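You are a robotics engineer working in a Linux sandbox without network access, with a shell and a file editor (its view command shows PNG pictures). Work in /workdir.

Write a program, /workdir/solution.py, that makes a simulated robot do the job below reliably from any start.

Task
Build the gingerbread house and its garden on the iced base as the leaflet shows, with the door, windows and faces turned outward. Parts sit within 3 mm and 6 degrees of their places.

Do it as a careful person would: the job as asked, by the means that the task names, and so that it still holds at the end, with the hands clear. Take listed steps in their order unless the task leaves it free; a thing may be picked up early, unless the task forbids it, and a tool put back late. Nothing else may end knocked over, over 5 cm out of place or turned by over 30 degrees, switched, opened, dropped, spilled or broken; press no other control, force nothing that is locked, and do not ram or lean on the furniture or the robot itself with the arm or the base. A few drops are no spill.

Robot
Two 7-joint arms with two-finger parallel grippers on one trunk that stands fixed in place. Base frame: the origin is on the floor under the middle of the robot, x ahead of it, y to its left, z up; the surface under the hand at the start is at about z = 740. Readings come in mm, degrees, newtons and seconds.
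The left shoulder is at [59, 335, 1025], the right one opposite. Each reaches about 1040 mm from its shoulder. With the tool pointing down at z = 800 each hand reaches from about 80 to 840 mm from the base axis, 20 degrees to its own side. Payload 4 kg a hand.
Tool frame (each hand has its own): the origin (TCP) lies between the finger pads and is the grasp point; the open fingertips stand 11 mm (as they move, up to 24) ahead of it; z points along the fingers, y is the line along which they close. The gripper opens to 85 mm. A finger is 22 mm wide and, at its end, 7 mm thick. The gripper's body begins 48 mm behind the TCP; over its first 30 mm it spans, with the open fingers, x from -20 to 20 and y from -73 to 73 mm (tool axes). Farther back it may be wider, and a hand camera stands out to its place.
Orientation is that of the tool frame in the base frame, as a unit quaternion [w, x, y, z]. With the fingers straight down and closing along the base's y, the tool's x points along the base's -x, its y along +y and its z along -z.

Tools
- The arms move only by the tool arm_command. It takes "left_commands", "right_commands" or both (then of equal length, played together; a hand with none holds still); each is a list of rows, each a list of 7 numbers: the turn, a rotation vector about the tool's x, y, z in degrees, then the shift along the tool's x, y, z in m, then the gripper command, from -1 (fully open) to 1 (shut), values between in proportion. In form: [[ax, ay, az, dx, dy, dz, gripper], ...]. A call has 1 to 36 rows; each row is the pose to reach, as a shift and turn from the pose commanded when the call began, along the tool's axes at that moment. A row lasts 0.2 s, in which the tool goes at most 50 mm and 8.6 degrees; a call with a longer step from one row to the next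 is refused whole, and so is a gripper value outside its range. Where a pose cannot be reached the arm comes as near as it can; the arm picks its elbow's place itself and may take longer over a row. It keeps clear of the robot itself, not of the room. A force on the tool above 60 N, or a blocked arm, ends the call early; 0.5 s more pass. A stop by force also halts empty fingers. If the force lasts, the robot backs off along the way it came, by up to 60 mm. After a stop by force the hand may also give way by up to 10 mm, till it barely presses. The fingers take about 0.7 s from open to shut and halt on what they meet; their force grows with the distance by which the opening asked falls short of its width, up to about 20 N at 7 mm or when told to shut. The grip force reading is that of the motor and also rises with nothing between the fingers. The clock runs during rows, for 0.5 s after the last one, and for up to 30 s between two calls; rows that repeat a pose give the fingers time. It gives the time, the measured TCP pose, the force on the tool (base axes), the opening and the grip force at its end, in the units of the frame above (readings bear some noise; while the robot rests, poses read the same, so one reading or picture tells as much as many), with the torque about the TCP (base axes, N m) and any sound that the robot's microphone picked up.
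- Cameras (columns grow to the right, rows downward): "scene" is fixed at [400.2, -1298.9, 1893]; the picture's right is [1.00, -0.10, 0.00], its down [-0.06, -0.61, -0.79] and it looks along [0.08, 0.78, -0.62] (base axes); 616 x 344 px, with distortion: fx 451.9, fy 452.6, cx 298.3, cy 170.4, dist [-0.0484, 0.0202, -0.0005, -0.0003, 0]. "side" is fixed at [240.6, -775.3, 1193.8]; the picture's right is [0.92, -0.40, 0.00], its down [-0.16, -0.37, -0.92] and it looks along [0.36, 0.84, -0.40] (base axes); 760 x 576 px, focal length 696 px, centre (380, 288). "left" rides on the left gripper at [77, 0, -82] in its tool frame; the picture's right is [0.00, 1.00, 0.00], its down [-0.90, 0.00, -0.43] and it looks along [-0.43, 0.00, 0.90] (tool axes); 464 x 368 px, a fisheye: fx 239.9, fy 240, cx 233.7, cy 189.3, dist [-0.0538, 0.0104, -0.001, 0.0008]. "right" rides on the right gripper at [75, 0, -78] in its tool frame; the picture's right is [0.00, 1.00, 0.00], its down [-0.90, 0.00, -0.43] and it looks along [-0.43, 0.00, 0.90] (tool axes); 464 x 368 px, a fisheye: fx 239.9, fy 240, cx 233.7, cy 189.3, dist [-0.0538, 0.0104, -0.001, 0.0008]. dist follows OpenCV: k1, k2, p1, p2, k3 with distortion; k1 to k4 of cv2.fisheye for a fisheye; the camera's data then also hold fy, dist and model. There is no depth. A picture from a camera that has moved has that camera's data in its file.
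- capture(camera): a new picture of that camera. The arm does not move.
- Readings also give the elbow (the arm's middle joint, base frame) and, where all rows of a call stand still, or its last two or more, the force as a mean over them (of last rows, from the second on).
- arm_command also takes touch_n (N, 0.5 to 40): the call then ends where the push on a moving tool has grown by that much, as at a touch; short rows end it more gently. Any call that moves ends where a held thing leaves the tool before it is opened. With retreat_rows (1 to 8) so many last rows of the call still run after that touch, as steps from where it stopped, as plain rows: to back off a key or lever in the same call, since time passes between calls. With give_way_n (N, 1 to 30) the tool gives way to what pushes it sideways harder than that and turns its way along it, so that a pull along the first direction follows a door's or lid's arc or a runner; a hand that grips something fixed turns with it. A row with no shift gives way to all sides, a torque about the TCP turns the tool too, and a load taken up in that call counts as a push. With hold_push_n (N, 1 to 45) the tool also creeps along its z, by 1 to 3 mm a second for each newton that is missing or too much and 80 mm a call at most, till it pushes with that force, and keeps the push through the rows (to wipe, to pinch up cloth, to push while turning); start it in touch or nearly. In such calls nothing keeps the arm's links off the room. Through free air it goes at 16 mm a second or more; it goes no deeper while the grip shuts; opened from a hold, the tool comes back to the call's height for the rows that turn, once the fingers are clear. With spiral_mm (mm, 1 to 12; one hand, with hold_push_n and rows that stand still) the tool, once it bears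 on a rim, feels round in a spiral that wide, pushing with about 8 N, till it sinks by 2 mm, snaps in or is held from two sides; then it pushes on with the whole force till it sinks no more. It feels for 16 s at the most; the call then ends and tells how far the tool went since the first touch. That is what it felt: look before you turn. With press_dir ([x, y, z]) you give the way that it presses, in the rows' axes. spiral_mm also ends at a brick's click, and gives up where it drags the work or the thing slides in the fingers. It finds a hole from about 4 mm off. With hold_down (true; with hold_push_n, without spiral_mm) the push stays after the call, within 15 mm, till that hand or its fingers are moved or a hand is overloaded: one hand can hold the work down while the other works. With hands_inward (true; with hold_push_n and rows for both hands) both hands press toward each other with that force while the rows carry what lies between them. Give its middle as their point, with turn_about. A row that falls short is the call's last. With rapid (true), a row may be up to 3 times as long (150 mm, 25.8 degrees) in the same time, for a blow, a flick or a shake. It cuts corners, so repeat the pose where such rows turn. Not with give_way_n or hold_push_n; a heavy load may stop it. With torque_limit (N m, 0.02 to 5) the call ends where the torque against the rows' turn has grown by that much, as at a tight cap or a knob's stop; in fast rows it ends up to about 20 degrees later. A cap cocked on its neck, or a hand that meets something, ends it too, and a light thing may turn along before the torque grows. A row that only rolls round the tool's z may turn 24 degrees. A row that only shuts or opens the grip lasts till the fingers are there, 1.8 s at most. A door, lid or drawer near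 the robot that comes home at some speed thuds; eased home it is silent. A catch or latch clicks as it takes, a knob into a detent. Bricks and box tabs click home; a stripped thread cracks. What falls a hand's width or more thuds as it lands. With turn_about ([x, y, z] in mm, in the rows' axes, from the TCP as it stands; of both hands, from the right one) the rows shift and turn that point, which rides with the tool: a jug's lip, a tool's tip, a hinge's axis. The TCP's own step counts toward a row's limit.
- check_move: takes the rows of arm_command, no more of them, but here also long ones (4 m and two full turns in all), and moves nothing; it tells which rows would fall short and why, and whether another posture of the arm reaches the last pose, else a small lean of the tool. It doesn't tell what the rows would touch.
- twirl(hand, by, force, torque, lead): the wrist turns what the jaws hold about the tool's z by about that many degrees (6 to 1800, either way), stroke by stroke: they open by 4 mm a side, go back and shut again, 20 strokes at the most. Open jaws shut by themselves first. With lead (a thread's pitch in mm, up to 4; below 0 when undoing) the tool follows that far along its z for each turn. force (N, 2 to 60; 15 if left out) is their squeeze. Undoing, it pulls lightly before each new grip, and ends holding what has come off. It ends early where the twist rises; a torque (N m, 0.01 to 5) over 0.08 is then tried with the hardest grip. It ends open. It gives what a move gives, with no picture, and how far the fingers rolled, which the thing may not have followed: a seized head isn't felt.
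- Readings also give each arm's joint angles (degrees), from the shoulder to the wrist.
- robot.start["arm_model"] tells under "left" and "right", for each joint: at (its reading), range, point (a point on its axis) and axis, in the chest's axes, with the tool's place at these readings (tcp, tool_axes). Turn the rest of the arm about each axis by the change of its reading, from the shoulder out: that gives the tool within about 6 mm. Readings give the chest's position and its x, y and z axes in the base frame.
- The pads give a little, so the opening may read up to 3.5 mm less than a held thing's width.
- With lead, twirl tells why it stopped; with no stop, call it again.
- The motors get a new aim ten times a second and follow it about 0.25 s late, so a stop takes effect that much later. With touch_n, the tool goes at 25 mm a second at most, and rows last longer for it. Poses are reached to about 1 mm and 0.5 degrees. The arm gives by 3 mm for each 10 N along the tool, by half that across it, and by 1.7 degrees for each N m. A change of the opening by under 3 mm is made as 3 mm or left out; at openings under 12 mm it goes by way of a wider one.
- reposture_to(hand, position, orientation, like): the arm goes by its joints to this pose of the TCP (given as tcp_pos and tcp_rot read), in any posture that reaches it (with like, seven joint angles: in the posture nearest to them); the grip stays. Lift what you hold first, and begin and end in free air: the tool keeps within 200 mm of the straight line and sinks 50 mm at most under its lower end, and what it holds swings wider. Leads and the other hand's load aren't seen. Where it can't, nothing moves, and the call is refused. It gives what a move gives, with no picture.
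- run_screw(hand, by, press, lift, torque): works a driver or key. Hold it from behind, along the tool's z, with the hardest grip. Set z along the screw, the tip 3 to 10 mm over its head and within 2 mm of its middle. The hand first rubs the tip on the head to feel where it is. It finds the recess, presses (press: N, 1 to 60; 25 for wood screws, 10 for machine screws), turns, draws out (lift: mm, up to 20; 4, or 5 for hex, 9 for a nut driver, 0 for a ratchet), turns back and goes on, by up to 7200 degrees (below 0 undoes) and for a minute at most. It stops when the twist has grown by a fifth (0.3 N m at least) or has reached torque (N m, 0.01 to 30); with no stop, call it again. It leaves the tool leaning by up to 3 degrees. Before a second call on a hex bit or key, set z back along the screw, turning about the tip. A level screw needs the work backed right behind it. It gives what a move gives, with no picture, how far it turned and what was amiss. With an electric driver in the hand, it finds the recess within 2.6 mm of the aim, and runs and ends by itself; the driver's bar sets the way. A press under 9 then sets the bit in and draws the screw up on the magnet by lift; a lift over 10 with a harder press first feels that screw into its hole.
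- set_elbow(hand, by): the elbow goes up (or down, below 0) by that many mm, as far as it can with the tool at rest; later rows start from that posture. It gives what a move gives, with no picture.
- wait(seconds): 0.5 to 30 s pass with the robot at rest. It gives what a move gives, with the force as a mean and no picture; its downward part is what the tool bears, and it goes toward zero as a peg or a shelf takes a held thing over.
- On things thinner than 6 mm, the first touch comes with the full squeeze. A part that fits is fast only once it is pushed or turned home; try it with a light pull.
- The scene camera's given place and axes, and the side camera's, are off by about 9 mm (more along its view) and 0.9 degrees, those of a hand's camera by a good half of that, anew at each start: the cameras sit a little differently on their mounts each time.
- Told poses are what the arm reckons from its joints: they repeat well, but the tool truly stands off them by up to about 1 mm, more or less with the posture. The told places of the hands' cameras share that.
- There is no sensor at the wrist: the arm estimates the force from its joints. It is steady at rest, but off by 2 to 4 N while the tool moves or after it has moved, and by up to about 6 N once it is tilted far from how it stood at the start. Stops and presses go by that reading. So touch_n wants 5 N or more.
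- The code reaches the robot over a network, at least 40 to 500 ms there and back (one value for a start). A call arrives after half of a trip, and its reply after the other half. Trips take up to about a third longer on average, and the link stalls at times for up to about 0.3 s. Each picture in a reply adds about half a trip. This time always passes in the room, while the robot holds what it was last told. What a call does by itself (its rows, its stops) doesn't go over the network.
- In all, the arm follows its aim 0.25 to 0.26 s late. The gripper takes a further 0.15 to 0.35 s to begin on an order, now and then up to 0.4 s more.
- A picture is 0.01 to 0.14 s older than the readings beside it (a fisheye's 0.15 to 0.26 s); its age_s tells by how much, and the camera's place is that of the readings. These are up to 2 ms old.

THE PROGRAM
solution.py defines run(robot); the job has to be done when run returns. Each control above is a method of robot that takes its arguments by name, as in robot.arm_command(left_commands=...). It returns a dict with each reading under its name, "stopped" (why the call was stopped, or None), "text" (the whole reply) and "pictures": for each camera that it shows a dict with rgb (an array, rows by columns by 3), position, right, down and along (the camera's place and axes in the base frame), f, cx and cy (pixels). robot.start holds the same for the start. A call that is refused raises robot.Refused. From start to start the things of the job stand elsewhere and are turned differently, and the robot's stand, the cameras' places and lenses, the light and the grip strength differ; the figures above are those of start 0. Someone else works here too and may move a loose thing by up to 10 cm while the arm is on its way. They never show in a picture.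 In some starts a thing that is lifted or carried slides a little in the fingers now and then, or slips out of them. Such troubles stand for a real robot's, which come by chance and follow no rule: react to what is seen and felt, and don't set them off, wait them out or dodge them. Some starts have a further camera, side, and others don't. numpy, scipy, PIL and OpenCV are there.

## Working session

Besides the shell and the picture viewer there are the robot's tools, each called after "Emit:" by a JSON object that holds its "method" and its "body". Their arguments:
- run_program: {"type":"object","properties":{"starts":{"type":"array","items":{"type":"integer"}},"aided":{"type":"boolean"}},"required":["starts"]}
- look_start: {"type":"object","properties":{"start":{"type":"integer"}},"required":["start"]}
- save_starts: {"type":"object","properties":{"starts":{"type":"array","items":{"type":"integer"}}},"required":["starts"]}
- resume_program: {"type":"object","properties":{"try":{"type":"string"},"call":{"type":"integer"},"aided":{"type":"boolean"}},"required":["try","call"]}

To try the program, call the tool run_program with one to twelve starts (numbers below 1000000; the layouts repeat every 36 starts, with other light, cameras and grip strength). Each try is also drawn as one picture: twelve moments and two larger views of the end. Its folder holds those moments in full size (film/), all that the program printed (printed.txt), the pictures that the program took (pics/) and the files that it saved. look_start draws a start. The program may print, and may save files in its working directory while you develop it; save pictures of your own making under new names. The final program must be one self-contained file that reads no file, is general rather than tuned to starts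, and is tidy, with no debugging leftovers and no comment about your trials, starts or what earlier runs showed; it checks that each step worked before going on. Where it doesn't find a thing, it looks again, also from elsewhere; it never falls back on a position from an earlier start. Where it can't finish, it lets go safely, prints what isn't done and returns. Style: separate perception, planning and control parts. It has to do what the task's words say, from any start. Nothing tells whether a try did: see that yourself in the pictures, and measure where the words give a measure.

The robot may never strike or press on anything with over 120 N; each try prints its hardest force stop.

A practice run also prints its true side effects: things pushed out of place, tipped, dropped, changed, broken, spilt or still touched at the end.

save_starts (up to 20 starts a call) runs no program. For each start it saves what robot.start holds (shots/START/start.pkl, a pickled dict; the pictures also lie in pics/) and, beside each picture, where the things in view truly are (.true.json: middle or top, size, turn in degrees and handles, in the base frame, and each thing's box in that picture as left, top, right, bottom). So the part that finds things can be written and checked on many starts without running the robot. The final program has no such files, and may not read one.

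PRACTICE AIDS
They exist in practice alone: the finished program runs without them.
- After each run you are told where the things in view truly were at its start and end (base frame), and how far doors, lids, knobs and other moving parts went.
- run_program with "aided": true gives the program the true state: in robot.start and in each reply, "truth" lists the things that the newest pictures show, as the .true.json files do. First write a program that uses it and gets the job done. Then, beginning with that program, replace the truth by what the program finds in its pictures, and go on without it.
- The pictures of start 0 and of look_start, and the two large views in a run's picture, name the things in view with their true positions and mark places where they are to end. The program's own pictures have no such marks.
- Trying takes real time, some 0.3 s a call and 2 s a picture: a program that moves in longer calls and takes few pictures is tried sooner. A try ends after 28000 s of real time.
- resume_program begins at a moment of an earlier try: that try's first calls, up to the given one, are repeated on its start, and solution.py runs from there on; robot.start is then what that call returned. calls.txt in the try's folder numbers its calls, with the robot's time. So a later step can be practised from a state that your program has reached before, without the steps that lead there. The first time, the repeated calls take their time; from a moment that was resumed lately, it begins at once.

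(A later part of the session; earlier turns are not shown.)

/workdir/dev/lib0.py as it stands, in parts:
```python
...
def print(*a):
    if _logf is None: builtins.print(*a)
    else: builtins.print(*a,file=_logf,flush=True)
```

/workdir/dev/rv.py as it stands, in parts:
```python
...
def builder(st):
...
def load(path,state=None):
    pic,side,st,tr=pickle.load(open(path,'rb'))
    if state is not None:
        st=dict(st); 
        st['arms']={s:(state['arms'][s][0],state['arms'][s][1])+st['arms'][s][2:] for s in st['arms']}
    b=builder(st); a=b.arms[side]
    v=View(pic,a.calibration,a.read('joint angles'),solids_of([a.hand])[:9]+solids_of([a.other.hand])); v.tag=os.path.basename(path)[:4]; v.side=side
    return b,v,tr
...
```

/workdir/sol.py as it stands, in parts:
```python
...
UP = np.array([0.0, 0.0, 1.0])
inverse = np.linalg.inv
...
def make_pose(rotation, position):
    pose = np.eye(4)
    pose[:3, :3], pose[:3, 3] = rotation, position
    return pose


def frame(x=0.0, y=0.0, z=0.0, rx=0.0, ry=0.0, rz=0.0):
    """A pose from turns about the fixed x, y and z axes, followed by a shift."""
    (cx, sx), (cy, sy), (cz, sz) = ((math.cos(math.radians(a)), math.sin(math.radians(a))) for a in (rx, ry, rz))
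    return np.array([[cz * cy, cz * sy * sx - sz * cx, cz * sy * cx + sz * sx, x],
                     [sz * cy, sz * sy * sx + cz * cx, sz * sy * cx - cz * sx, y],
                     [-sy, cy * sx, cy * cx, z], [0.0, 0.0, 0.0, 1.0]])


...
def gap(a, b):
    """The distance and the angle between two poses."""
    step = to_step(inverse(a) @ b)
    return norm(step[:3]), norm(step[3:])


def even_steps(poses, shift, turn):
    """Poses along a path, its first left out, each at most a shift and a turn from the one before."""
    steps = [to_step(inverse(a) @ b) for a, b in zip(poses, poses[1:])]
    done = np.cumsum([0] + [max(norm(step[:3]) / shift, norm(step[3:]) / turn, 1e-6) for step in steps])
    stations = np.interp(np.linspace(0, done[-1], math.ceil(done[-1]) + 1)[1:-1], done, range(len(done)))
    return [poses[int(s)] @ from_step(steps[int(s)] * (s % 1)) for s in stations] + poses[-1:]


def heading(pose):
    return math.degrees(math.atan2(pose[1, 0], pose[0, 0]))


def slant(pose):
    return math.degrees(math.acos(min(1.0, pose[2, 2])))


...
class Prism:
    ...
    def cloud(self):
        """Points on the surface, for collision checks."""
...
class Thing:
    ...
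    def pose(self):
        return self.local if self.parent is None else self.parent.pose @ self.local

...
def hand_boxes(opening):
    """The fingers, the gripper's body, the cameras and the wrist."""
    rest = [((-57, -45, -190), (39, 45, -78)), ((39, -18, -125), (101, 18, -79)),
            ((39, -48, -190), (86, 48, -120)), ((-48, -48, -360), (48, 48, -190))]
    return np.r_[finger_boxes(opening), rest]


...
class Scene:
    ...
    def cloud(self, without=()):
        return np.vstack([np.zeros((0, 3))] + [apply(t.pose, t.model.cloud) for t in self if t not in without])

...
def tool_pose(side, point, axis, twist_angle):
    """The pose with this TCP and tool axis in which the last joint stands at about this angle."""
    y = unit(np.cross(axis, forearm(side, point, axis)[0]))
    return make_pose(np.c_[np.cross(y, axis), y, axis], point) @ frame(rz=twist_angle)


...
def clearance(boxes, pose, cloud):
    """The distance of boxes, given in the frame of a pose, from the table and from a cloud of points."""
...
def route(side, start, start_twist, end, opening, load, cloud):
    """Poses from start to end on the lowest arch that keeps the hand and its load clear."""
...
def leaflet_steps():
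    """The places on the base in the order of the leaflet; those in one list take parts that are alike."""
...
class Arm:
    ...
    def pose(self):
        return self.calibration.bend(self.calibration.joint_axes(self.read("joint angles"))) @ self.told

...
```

```bash
cd /workdir && python - <<'EOF'
import sys; sys.path.insert(0,'/workdir')
from dev.rv import *
b,v,tr=load('runs/018_start50/v142.pkl')
st=pickle.load(open('runs/018_start50/end.pkl','rb')); b=builder(st); arm=b.arms['right']; print(arm.pose, arm.load.name)
for t in b.scene:
    if t.parent is b.base or t is b.base: print(t.name,t.pose[:3,3],heading(t.pose),slant(t.pose))
load_=arm.load; cloud=b.scene.cloud(without=[load_])
print('load clearance at stop',clearance(load_.model.bounds[None],load_.pose,cloud),'hand',clearance(hand_boxes(20),arm.pose,cloud), load_.pose[:3,3])
start=make_pose(tool_pose('right',np.array([493.45,-266.8,787.55]),-UP,55)[:3,:3],[493.45,-266.8,787.55])
pl=[p for p in leaflet_steps()[3] if p.name=='left roof'][0]
end=b.base.pose@pl.poses[0]@pl.release@frame(z=24)@inverse(load_.local); print(end)
R=route('right',start,55,end,20,load_,cloud)
for p in even_steps([start]+R,42,7.8): print(p[:3,3],p[:3,2],'load %.1f hand %.1f'%(clearance(load_.model.bounds[None],p@load_.local,cloud),clearance(hand_boxes(20),p,cloud)),gap(p,arm.pose))
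EOF
grep -A1 "call 147" runs/018_start50/log.txt | cut -c1-900; ls runs/018_start50/film
```

```text
[[   0.47   -0.88   -0.07  449.56]
 [  -0.77   -0.44    0.46 -151.96]
 [  -0.44   -0.16   -0.88  887.65]
 [   0.      0.      0.      1.  ]] second roof
base [449.59  10.79 755.99] 98.43495121729747 0.0016256078912936529
window gable [368.3  -29.92 756.23] -81.67755480518252 0.6253008472002667
door gable [467.22 -16.19 755.39] 98.10403295718845 0.5245551568717456
rear wall [410.93  27.38 753.57] -171.54123909749066 1.467037264873436
front wall [425.11 -71.49 754.49] 8.502557303869244 1.3881711116276283
load clearance at stop 20.0 hand 20.0 [ 447.32 -136.85  858.9 ]
[[  0.11  -0.99  -0.09 430.46]
 [ -0.76  -0.15   0.64 -98.81]
 [ -0.64  -0.    -0.76 887.45]
 [  0.     0.     0.     1.  ]]
[ 493.41 -266.68  827.36] [-0.  0. -1.] load 20.0 hand 20.0 (np.float64(136.81723575231155), np.float64(45.85605470566777))
[ 491.01 -260.3   866.44] [-0.    0.02 -1.  ] load 20.0 hand 20.0 (np.float64(117.92588503395257), np.float64(42.07170178838736))
[ 483.65 -240.68  887.45] [-0.02  0.1  -0.99] load 20.0 hand 20.0 (np.float64(95.0474363684994), np.float64(35.16472157808709))
[ 475.75 -219.59  887.45] [-0.03  0.19 -0.98] load 20.0 hand 20.0 (np.float64(72.52330652876492), np.float64(27.868381656162654))
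[ 468.44 -200.11  887.45] [-0.04  0.27 -0.96] load 20.0 hand 20.0 (np.float64(51.72864497835618), np.float64(20.527626617481907))
[ 461.59 -181.84  887.45] [-0.05  0.34 -0.94] load 20.0 hand 20.0 (np.float64(32.21765505373064), np.float64(13.15728137560447))
[ 455.07 -164.45  887.45] [-0.06  0.41 -0.91] load 20.0 hand 20.0 (np.float64(13.651929970089762), np.float64(5.769762803633916))
[ 448.77 -147.65  887.45] [-0.07  0.48 -0.88] load 20.0 hand 20.0 (np.float64(4.377169059596381), np.float64(1.6268156581885056))
[ 442.62 -131.25  887.45] [-0.08  0.53 -0.84] load 20.0 hand 20.0 (np.float64(21.8435924855367), np.float64(9.01865882188112))
[ 436.57 -115.12  887.11] [-0.09  0.59 -0.8 ] load 20.0 hand 20.0 (np.float64(39.06227834186157), np.float64(16.402096761678195))
[430.46 -98.81 887.45] [-0.09  0.64 -0.76] load 12.1 hand 20.0 (np.float64(56.47377651037719), np.float64(23.771541191534524))
   !! call 147 arm_command stopped in row 8 (right hand): the held thing left the tool; the commanded pose is now the measured one ['heard: crash']
      text: time_s: 275.1 | left_tcp_pos: [339.3, 430.2, 1037.5] | left_tcp_rot: [0.0, 0.805, 0.593, 0.0] | left_ft_force: [-1.1, -0.4, -0.2] | left_ft_torque: [0.08, -0.25, 0.12] | left_gripper_width: 14.9 | left_finger_force: 0.0 | left_joint angles: [32.4, -2.4, 51.2, 109.8, 2.0, 71.7, -54.7] | left_elbow: [52.9, 343.9, 1445.1] | right_tcp_pos: [448.1, -151.5, 886.8] | right_tcp_rot: [-0.186, 0.836, -0.494, -0.152] | right_ft_force: [0.6, 1.1, -1.3] | right_ft_torque: [0.25, -0.15, 0.22] | right_gripper_width: 16.4 | right_finger_force: 0.1 | right_joint angles: [10.9, 28.5, 8.4, 109.8, -41.1, 52.8, -36.0] | right_elbow: [259.2, -296.9, 1393.9] | right joints allow a turn about the tool's z of: [150.0, -310.0] | chest position: [0.1, 0
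00_0s.png
01_29s.png
02_43s.png
03_74s.png
04_95s.png
05_115s.png
06_129s.png
07_153s.png
08_183s.png
09_215s.png
10_243s.png
11_275s.png
```

```bash
cd /workdir && ls && wc -l src/*.py && cat src/1_geometry.py src/2_kit.py
```

```text
dev
log.txt
mont.py
pics
runs
shots
sol.py
solution.py
src
src_old1
start0
tab.py
v
  269 src/1_geometry.py
  168 src/2_kit.py
  453 src/3_perception.py
  402 src/4_planning.py
  104 src/5_control.py
  215 src/6_job.py
 1611 total
"""Builds the gingerbread house and its garden on the iced base, as the leaflet shows.

Lengths are in mm, angles in degrees, poses are 4 x 4 matrices. The parts of this file:
geometry, the kit, perception, planning, control and the job itself.
"""
import functools
import itertools
import math

import cv2
import numpy as np
from scipy.spatial.transform import Rotation

# =====================================================================================
# Geometry
# =====================================================================================

UP = np.array([0.0, 0.0, 1.0])
inverse = np.linalg.inv
norm = np.linalg.norm


def unit(v):
    v = np.asarray(v, float)
    return v / np.maximum(norm(v, axis=-1, keepdims=True), 1e-9)


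def dot(a, b):
    return (a * b).sum(-1)


def make_pose(rotation, position):
    pose = np.eye(4)
    pose[:3, :3], pose[:3, 3] = rotation, position
    return pose


def frame(x=0.0, y=0.0, z=0.0, rx=0.0, ry=0.0, rz=0.0):
    """A pose from turns about the fixed x, y and z axes, followed by a shift."""
    (cx, sx), (cy, sy), (cz, sz) = ((math.cos(math.radians(a)), math.sin(math.radians(a))) for a in (rx, ry, rz))
    return np.array([[cz * cy, cz * sy * sx - sz * cx, cz * sy * cx + sz * sx, x],
                     [sz * cy, sz * sy * sx + cz * cx, sz * sy * cx - cz * sx, y],
                     [-sy, cy * sx, cy * cx, z], [0.0, 0.0, 0.0, 1.0]])


def from_step(step):
    """A pose from six numbers: a shift and a rotation vector."""
    return make_pose(Rotation.from_rotvec(step[3:], degrees=True).as_matrix(), step[:3])


def to_step(pose):
    return np.r_[pose[:3, 3], Rotation.from_matrix(pose[:3, :3]).as_rotvec(degrees=True)]


def apply(pose, points):
    return np.asarray(points, float) @ pose[:3, :3].T + pose[:3, 3]


def shifted(pose, shift):
    return make_pose(pose[:3, :3], pose[:3, 3] + shift)


def turned(pose, rotation_vector, point):
    """The pose after a turn about an axis through a point, both in the outer frame."""
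    turn = Rotation.from_rotvec(rotation_vector, degrees=True).as_matrix()
    return make_pose(turn, point - turn @ point) @ pose


def gap(a, b):
    """The distance and the angle between two poses."""
    step = to_step(inverse(a) @ b)
    return norm(step[:3]), norm(step[3:])


def even_steps(poses, shift, turn):
    """Poses along a path, its first left out, each at most a shift and a turn from the one before."""
    steps = [to_step(inverse(a) @ b) for a, b in zip(poses, poses[1:])]
    done = np.cumsum([0] + [max(norm(step[:3]) / shift, norm(step[3:]) / turn, 1e-6) for step in steps])
    stations = np.interp(np.linspace(0, done[-1], math.ceil(done[-1]) + 1)[1:-1], done, range(len(done)))
    return [poses[int(s)] @ from_step(steps[int(s)] * (s % 1)) for s in stations] + poses[-1:]


def heading(pose):
    return math.degrees(math.atan2(pose[1, 0], pose[0, 0]))


def slant(pose):
    return math.degrees(math.acos(min(1.0, pose[2, 2])))


def level(pose):
    return frame(*pose[:3, 3], rz=heading(pose))


def direction(angle):
    return np.array([math.cos(math.radians(angle)), math.sin(math.radians(angle)), 0.0])


def along_line(point, line):
    """The pose at a point whose x runs along a line and whose y is level."""
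    y = unit(np.cross(UP, line))
    return make_pose(np.c_[unit(line), y, np.cross(unit(line), y)], point)


def smooth(share):
    share = min(max(share, 0.0), 1.0)
    return share * share * (3 - 2 * share)


def arc(x, y, radius, start, stop, count):
    return [(x, y) + radius * direction(a)[:2] for a in np.linspace(start, stop, count)]


def circle(x, y, radius, count=16):
    return arc(x, y, radius, 0, 360, count + 1)[:-1]


def rectangle(x, y, width, depth):
    return [(x + i * width / 2, y + j * depth / 2) for i, j in ((-1, -1), (1, -1), (1, 1), (-1, 1))]


def mirrored(half):
    """A whole outline from its right half, which runs from the bottom to the top."""
    return list(half) + [(-x, y) for x, y in reversed(half) if abs(x) > 1e-6]


def spread(length, spacing):
    """Evenly spaced fractions of a length, clear of both ends."""
    count = max(1, round(length / spacing))
    return (np.arange(count) + 0.5) / count


# Colour classes, as bits
BROWN, TAN, GREY, WHITE, RED, GREEN, DARK = (1 << k for k in range(7))
PALE = GREY | WHITE
ANY = BROWN | TAN | PALE | RED | GREEN

# Kinds of feature: the outline against the background, an edge on a face, a thin line on a face
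OUTLINE, EDGE, LINE = range(3)


class Features:
    """Points on a model where a picture shows a change of colour.

    Each has five vectors (point, tangent, outward direction, the normals of the two faces that
    meet there) and three numbers (kind, colours inside, colours outside).
    """

    def __init__(self, vectors=(), codes=()):
        self.vectors = np.array(vectors, float).reshape(-1, 5, 3)
        self.codes = np.array(codes, int).reshape(-1, 3)

    def __add__(self, other):
        return Features(np.r_[self.vectors, other.vectors], np.r_[self.codes, other.codes])

    def __getitem__(self, chosen):
        return Features(self.vectors[chosen], self.codes[chosen])

    def __len__(self):
        return len(self.codes)

    def moved(self, pose):
        vectors = self.vectors @ pose[:3, :3].T
        vectors[:, 0] += pose[:3, 3]
        return Features(vectors, self.codes)


def marks(points, height, kind, inside, outside, closed=False, spacing=4.0):
    """Features along a line on a face that looks along z; its inside lies on the left."""
    points = [np.array([x, y, height]) for x, y in points]
    vectors = []
    for a, b in zip(points, points[1:] + points[:1] * closed):
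        tangent = unit(b - a)
        vectors += [(a + (b - a) * f, tangent, np.cross(tangent, UP), UP, UP) for f in spread(norm(b - a), spacing)]
    return Features(vectors, [(kind, inside, outside)] * len(vectors))


class Prism:
    """A counter-clockwise polygon drawn out along its z, set into a model by a pose."""

    def __init__(self, outline, low, high, colour, place=np.eye(4)):
        self.corners = np.array(outline, float)
        self.sides = np.roll(self.corners, -1, axis=0) - self.corners
        self.low, self.high, self.colour, self.place = low, high, colour, place
        self.bounds = np.array([np.r_[self.corners.min(0), low], np.r_[self.corners.max(0), high]])

    def features(self, spacing, outside, caps=True):
        vectors = []
        tangents = unit(np.c_[self.sides, np.zeros(len(self.sides))])
        normals = np.cross(tangents, UP)
        for k, (corner, side) in enumerate(zip(self.corners, self.sides)):
            for z, cap in ((self.low, -UP), (self.high, UP)) * caps:
                vectors += [(np.r_[corner + side * f, z], tangents[k], normals[k] + cap, normals[k], cap)
                            for f in spread(norm(side), spacing)]
            if np.cross(tangents[k - 1], tangents[k])[2] > 0.01:
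                length = self.high - self.low
                vectors += [(np.r_[corner, self.low + length * f], UP, normals[k - 1] + normals[k],
                             normals[k - 1], normals[k]) for f in spread(length, min(spacing, length / 3))]
        return Features(vectors, [(OUTLINE, self.colour, outside)] * len(vectors)).moved(self.place)

    def cloud(self):
        """Points on the surface, for collision checks."""
        contour = self.corners.astype(np.float32)
        flat = [c + s * f for c, s in zip(self.corners, self.sides) for f in np.r_[0, spread(norm(s), 10)]]
        flat = [p for k, p in enumerate(flat) if k == 0 or norm(p - flat[k - 1]) > 1]
        grid = itertools.product(*(np.arange(a + 7, b, 14.0) for a, b in self.bounds.T[:2]))
        flat += [p for p in grid if cv2.pointPolygonTest(contour, p, False) > 0]
        heights = np.linspace(self.low, self.high, 2 + int((self.high - self.low) / 19))
        return apply(self.place, [(x, y, z) for x, y in flat for z in heights])

    def entry(self, pose, origin, rays):
        """How many ray lengths from the origin each ray enters the prism (infinite for a miss)."""
        back = inverse(pose @ self.place)
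        start, rays = apply(back, origin), rays @ back[:3, :3].T + 1e-9
        limits = (self.bounds[:, None] - start) / rays
        first, last = limits.min(0), limits.max(0)
        near = (first.max(1) < last.min(1)) & (last.min(1) > 0)
        result = np.full(len(rays), np.inf)
        if near.any():
            ray, first, last = rays[near, None], first[near, 2:], last[near, 2:]
            to = self.corners - start[:2]
            cross = ray[..., 0] * self.sides[:, 1] - ray[..., 1] * self.sides[:, 0] + 1e-15
            at = (to[:, 0] * self.sides[:, 1] - to[:, 1] * self.sides[:, 0]) / cross
            along = (to[:, 0] * ray[..., 1] - to[:, 1] * ray[..., 0]) / cross
            crossed = (along >= 0) & (along < 1) & (at > first)
            through_side = np.where(crossed & (at < last), at, np.inf).min(1)
            result[near] = np.where(crossed.sum(1) % 2 == 1, first[:, 0], through_side)
        return result


def first_hits(solids, origin, rays):
    """Where each ray first meets one of the solids (pairs of a prism and a pose), and its colour (0 for a miss)."""
    entries = np.array([solid.entry(pose, origin, rays) for solid, pose in solids])
    colours = np.array([solid.colour for solid, _ in solids])
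    return entries.min(0), colours[entries.argmin(0)] * np.isfinite(entries.min(0))


def solids_of(things):
    return [(solid, thing.pose) for thing in things for solid in thing.model.solids]


class Model:
    """The shape and the look of one kind of thing."""

    def __init__(self, solids, features):
        self.solids, self.features = solids, features
        self.cloud = np.vstack([solid.cloud() for solid in solids])
        self.bounds = np.array([self.cloud.min(0), self.cloud.max(0)])
        self.middle = self.bounds.mean(0)


class Thing:
    """A thing in the room. It moves with its parent: a rack, the base or a hand."""

    def __init__(self, name, model, local, parent=None):
        self.name, self.model, self.local, self.parent = name, model, local, parent

    @property
    def pose(self):
        return self.local if self.parent is None else self.parent.pose @ self.local

    def put(self, pose, parent):
        self.parent = parent
        self.local = pose if parent is None else inverse(parent.pose) @ pose

    def correct(self, change):
        self.put(change @ self.pose, self.parent)


# =====================================================================================
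# The kit and the gripper
# =====================================================================================

TABLE_Z = 740.0
BASE_SIZE, RACK_SIZE, ROOF_SIZE = (300.0, 220.0, 16.0), (200.0, 190.0, 18.0), (104.0, 160.0, 7.0)
LEAFLET_FOOT = (380.0, 50.0, 0.0)
STICK_LENGTH, STICK_RADIUS = 150.0, 5.0
TAB_DEPTH = 12.0
APEX, PITCH = 121.6, 40.0
STANDING = frame(rx=90)     # a standing cookie: x across, z up, its iced face toward -y


def tab(half):
    return [(half - 1.5, -TAB_DEPTH), (half, 1.5 - TAB_DEPTH), (half, 0)]


def on_slope(down, out):
    c, s = direction(PITCH)[:2]
    return down * c + out * s, APEX - down * s + out * c


def cookie(half_outline, icing=Features(), colour=BROWN):
    plate = Prism(mirrored(half_outline), -3.5, 3.5, colour, STANDING)
    return Model([plate], plate.features(3.0, ANY & ~colour & ~RED) + icing.moved(STANDING))


def piping(lines, height):
    return sum((marks(line, height, LINE, PALE, BROWN) for line in lines), Features())


def slab(size, colour):
    """A board with rounded corners and its origin in the middle of its top."""
    x, y, radius = size[0] / 2 - 5, size[1] / 2 - 5, 5
    return Prism(mirrored(arc(x, -y, radius, -90, 0, 3) + arc(x, y, radius, 0, 90, 3)), -size[2], 0, colour)


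def rod(start, end, radius, colour):
    axis = unit(np.subtract(end, start))
    side = unit(np.cross([0.3, 1.0, 0.1], axis))
    place = make_pose(np.c_[side, np.cross(axis, side), axis], start)
    return Prism(circle(0, 0, radius, 12), 0, norm(np.subtract(end, start)), colour, place)


def make_base():
    """The base, and a model of its slots alone."""
    slots = [(HOUSE_X, y, 63.4) for y in GABLE_Y] + [(x, y, 31.2) for x, y in GARDEN_SLOTS.values()]
    outlines = [rectangle(x, y, length, 10.3) for x, y, length in slots]
    outlines += [circle(x, CANE_Y, 5.55, 12) for x in CANE_X]
    cake, icing = slab(BASE_SIZE, BROWN), Prism(rectangle(0, 0, BASE_SIZE[0] - 12, BASE_SIZE[1] - 12), -1, 0.05, WHITE)
    rim, edges = cake.features(7.0, PALE), sum((marks(o, 0, EDGE, BROWN, PALE, True, 3.5) for o in outlines), Features())
    return Model([cake, icing], edges + rim[rim.vectors[:, 0, 2] < -1]), Model([icing], edges)


def make_leaflet():
    """It leans back toward +y. The origin is the middle of the strip of table under its foot."""
    width, depth = LEAFLET_FOOT[:2]
    sheet = Prism(rectangle(0, 150, width, 300), -0.2, 0, WHITE, frame(y=-depth / 2, rx=58.5))
    foot = marks([(-width / 2, 110), (-width / 2, 0), (width / 2, 0), (width / 2, 110)], 0, EDGE, PALE, GREY, spacing=5.0)
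    return Model([sheet], foot.moved(sheet.place))


def make_rack():
    board = slab(RACK_SIZE, TAN)
    return Model([board], board.features(7.0, PALE))


def make_roof():
    """Origin under the knob; x runs from the ridge to the eave and y along the ridge."""
    plate = Prism(rectangle(0, 0, *ROOF_SIZE[:2]), 0, 7, BROWN)
    knob = Prism(circle(0, 0, 9.6), 7, 24, RED)
    rows = {-46: range(-7, 8, 2), -26: (-2, 0, 2), -6: (-7, -5, -3, 3, 5, 7), 16.5: range(-6, 7, 2), 38: range(-7, 8, 2)}
    scallops = [arc(x, 9.5 * k, 9.5, -60, 60, 4) for x, places in rows.items() for k in places]
    holes = [marks(rectangle(-21, y, 20.2, 9.2), 7, EDGE, PALE, BROWN, True) for y in (-50, 50)]
    features = plate.features(6.0, PALE | TAN) + knob.features(6.0, BROWN, False) + piping(scallops, 7.6)
    return Model([plate, knob], sum(holes, features))


def make_cane():
    """Origin where the stem enters its hole; the hook points along x."""
    path = [(0, -TAB_DEPTH)] + arc(11, 50, 11, 180, 0, 5) + [(22, 44.5)]
    rods = [rod((a[0], 0, a[1]), (b[0], 0, b[1]), 4.0, RED) for a, b in zip(path, path[1:])]
    return Model(rods, sum((r.features(2.0, ANY & ~RED, False) for r in rods), Features()))


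def make_stick():
    """Origin in its middle; it lies along x."""
    body = rod((-STICK_LENGTH / 2, 0, 0), (STICK_LENGTH / 2, 0, 0), STICK_RADIUS, RED)
    return Model([body], body.features(4.0, PALE | BROWN | TAN))


# Where the parts go, in the frame of the base, whose garden lies toward -y
HOUSE_X, GABLE_Y = -28.6, (-15.0, 85.0)
CANE_X, CANE_Y = (-56.6, -12.6), -80.0
GARDEN_SLOTS = {"gingerbread man": (41.4, -72.0), "snowman": (106.4, -35.0), "forked tree": (106.4, 50.0),
                "left fence": (-106.6, -92.0), "right fence": (109.4, -92.0)}

GABLE_OUTLINE = (tab(30) + [(66, 0), (66, 66.2), (55.7, 74.8), (54.35, 72), (54.35, 36), (45.65, 36), (45.65, 72),
                            (44.2, 76), (44.2, 84.5)]
                 + [on_slope(*p) for p in ((40, 0), (40, 9), (38, 12), (24, 12), (22, 9), (22, 0), (0, 0))])
TREE_SIDE = [(33, 0), (33, 13), (17.5, 35), (26, 35), (13.5, 57), (20.5, 57)]
WINDOW_BARS = [line for s in (-1, 1) for k in (-1, 0, 1)
               for line in ([(21 * s + 12 * k, 22), (21 * s + 12 * k, 46)], [(11 * s, 34 + 14 * k), (31 * s, 34 + 14 * k)])]
FENCE_BARS = [[(x, 4), (x, 26)] for x in (-25.5, -8.5, 8.5, 25.5)] + [[(-29, z), (29, z)] for z in (9.5, 19.5)]

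BASE, SLOTS = make_base()
LEAFLET = make_leaflet()
RACK = make_rack()
ROOF = make_roof()
CANE = make_cane()
STICK = make_stick()
DOOR_GABLE = cookie(GABLE_OUTLINE, marks([(15, 7)] + arc(0, 35.5, 15, 0, 180, 9) + [(-15, 7)], 4, EDGE, RED, ANY & ~RED))
WINDOW_GABLE = cookie(GABLE_OUTLINE)
WALL = cookie([(43.7, 0), (45.65, 3), (45.65, 38), (54.35, 38), (54.35, 3), (56.3, 0), (68, 0), (68, 74)],
              piping(WINDOW_BARS, 4))
FENCE = cookie(tab(14) + [(34, 0), (34, 25.5), (25.5, 35), (17, 25.5), (8.5, 35), (0, 25.5)], piping(FENCE_BARS, 4))
MAN = cookie(tab(14) + [(17.3, 6), (16, 11), (10.7, 19.5), (10.7, 34)] + arc(19, 40, 6, -90, 90, 5)
             + arc(0, 57, 12, -66, 90, 7))
SNOWMAN = cookie(tab(14) + arc(0, 17, 20, -45, 66, 7) + arc(0, 46, 13, -45, 90, 6),
                 marks(arc(0, 17, 18.3, -45, 225, 16), 3.8, EDGE, PALE, BROWN | TAN))
FORKED_TREE = cookie(tab(14) + TREE_SIDE + [(10.5, 76), (5.8, 76), (4.35, 73), (4.35, 40)], colour=BROWN | GREEN)
POINTED_TREE = cookie([(0, 42), (4.35, 42), (4.35, 3), (5.8, 0)] + TREE_SIDE + [(0, 96)], colour=BROWN | GREEN)

# What stands in each rack: name, model and pose in the rack's frame, whose front lies toward -y
RACK_CONTENTS = {
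    "wall rack": [("window gable", WINDOW_GABLE, frame(-12.5, 72)), ("door gable", DOOR_GABLE, frame(-12.5, 24)),
                  ("rear wall", WALL, frame(-12.5, -24, -TAB_DEPTH)), ("front wall", WALL, frame(-12.5, -72, -TAB_DEPTH))],
    "garden rack": [("forked tree", FORKED_TREE, frame(-52, 65)), ("pointed tree", POINTED_TREE, frame(52, 65, -TAB_DEPTH)),
                    ("gingerbread man", MAN, frame(-70, 0)), ("snowman", SNOWMAN, frame(4, 0)),
                    ("first fence", FENCE, frame(-52, -65)), ("second fence", FENCE, frame(52, -65)),
                    ("front cane", CANE, frame(72.4, -20, ry=4)), ("rear cane", CANE, frame(72.4, 20, ry=4))]}


def on_table(model, pose):
    """The pose in which a thing rests level on the table there."""
    return frame(*pose[:2, 3], TABLE_Z - model.bounds[0, 2], rz=heading(pose))


CAMERA = np.array([76.0, 0.0, -80.0])       # in the tool frame


def fingertip(opening):
    """How far the fingertips stand ahead of the TCP."""
    return math.sqrt(57.0 ** 2 - (opening / 2 - 5) ** 2) - 32.6


def finger_boxes(opening):
    """Boxes (lowest and highest corner, in the tool frame) around the fingers and their links."""
    h, t = opening / 2, fingertip(opening)
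    finger = [(11, h, h + 7.5, t - 38, t), (11, h, h + 14, t - 43, t - 6), (14, h, min(h + 33, 74), t - 54, t - 42),
              (17, min(h, 15), min(h + 46, 74), t - 70, t - 54)]
    boxes = [((-x, a, z0), (x, b, z1)) for x, y0, y1, z0, z1 in finger for a, b in ((y0, y1), (-y1, -y0))]
    span = 66 + opening / 10
    return np.array(boxes + [((-20, -span, -88), (20, span, -46))])


def hand_boxes(opening):
    """The fingers, the gripper's body, the cameras and the wrist."""
    rest = [((-57, -45, -190), (39, 45, -78)), ((39, -18, -125), (101, 18, -79)),
            ((39, -48, -190), (86, 48, -120)), ((-48, -48, -360), (48, 48, -190))]
    return np.r_[finger_boxes(opening), rest]


@functools.cache
def hand_model(opening):
    return Model([Prism(rectangle(*(a + b)[:2] / 2, *(b - a)[:2]), a[2], b[2], DARK) for a, b in hand_boxes(opening)], Features())
```

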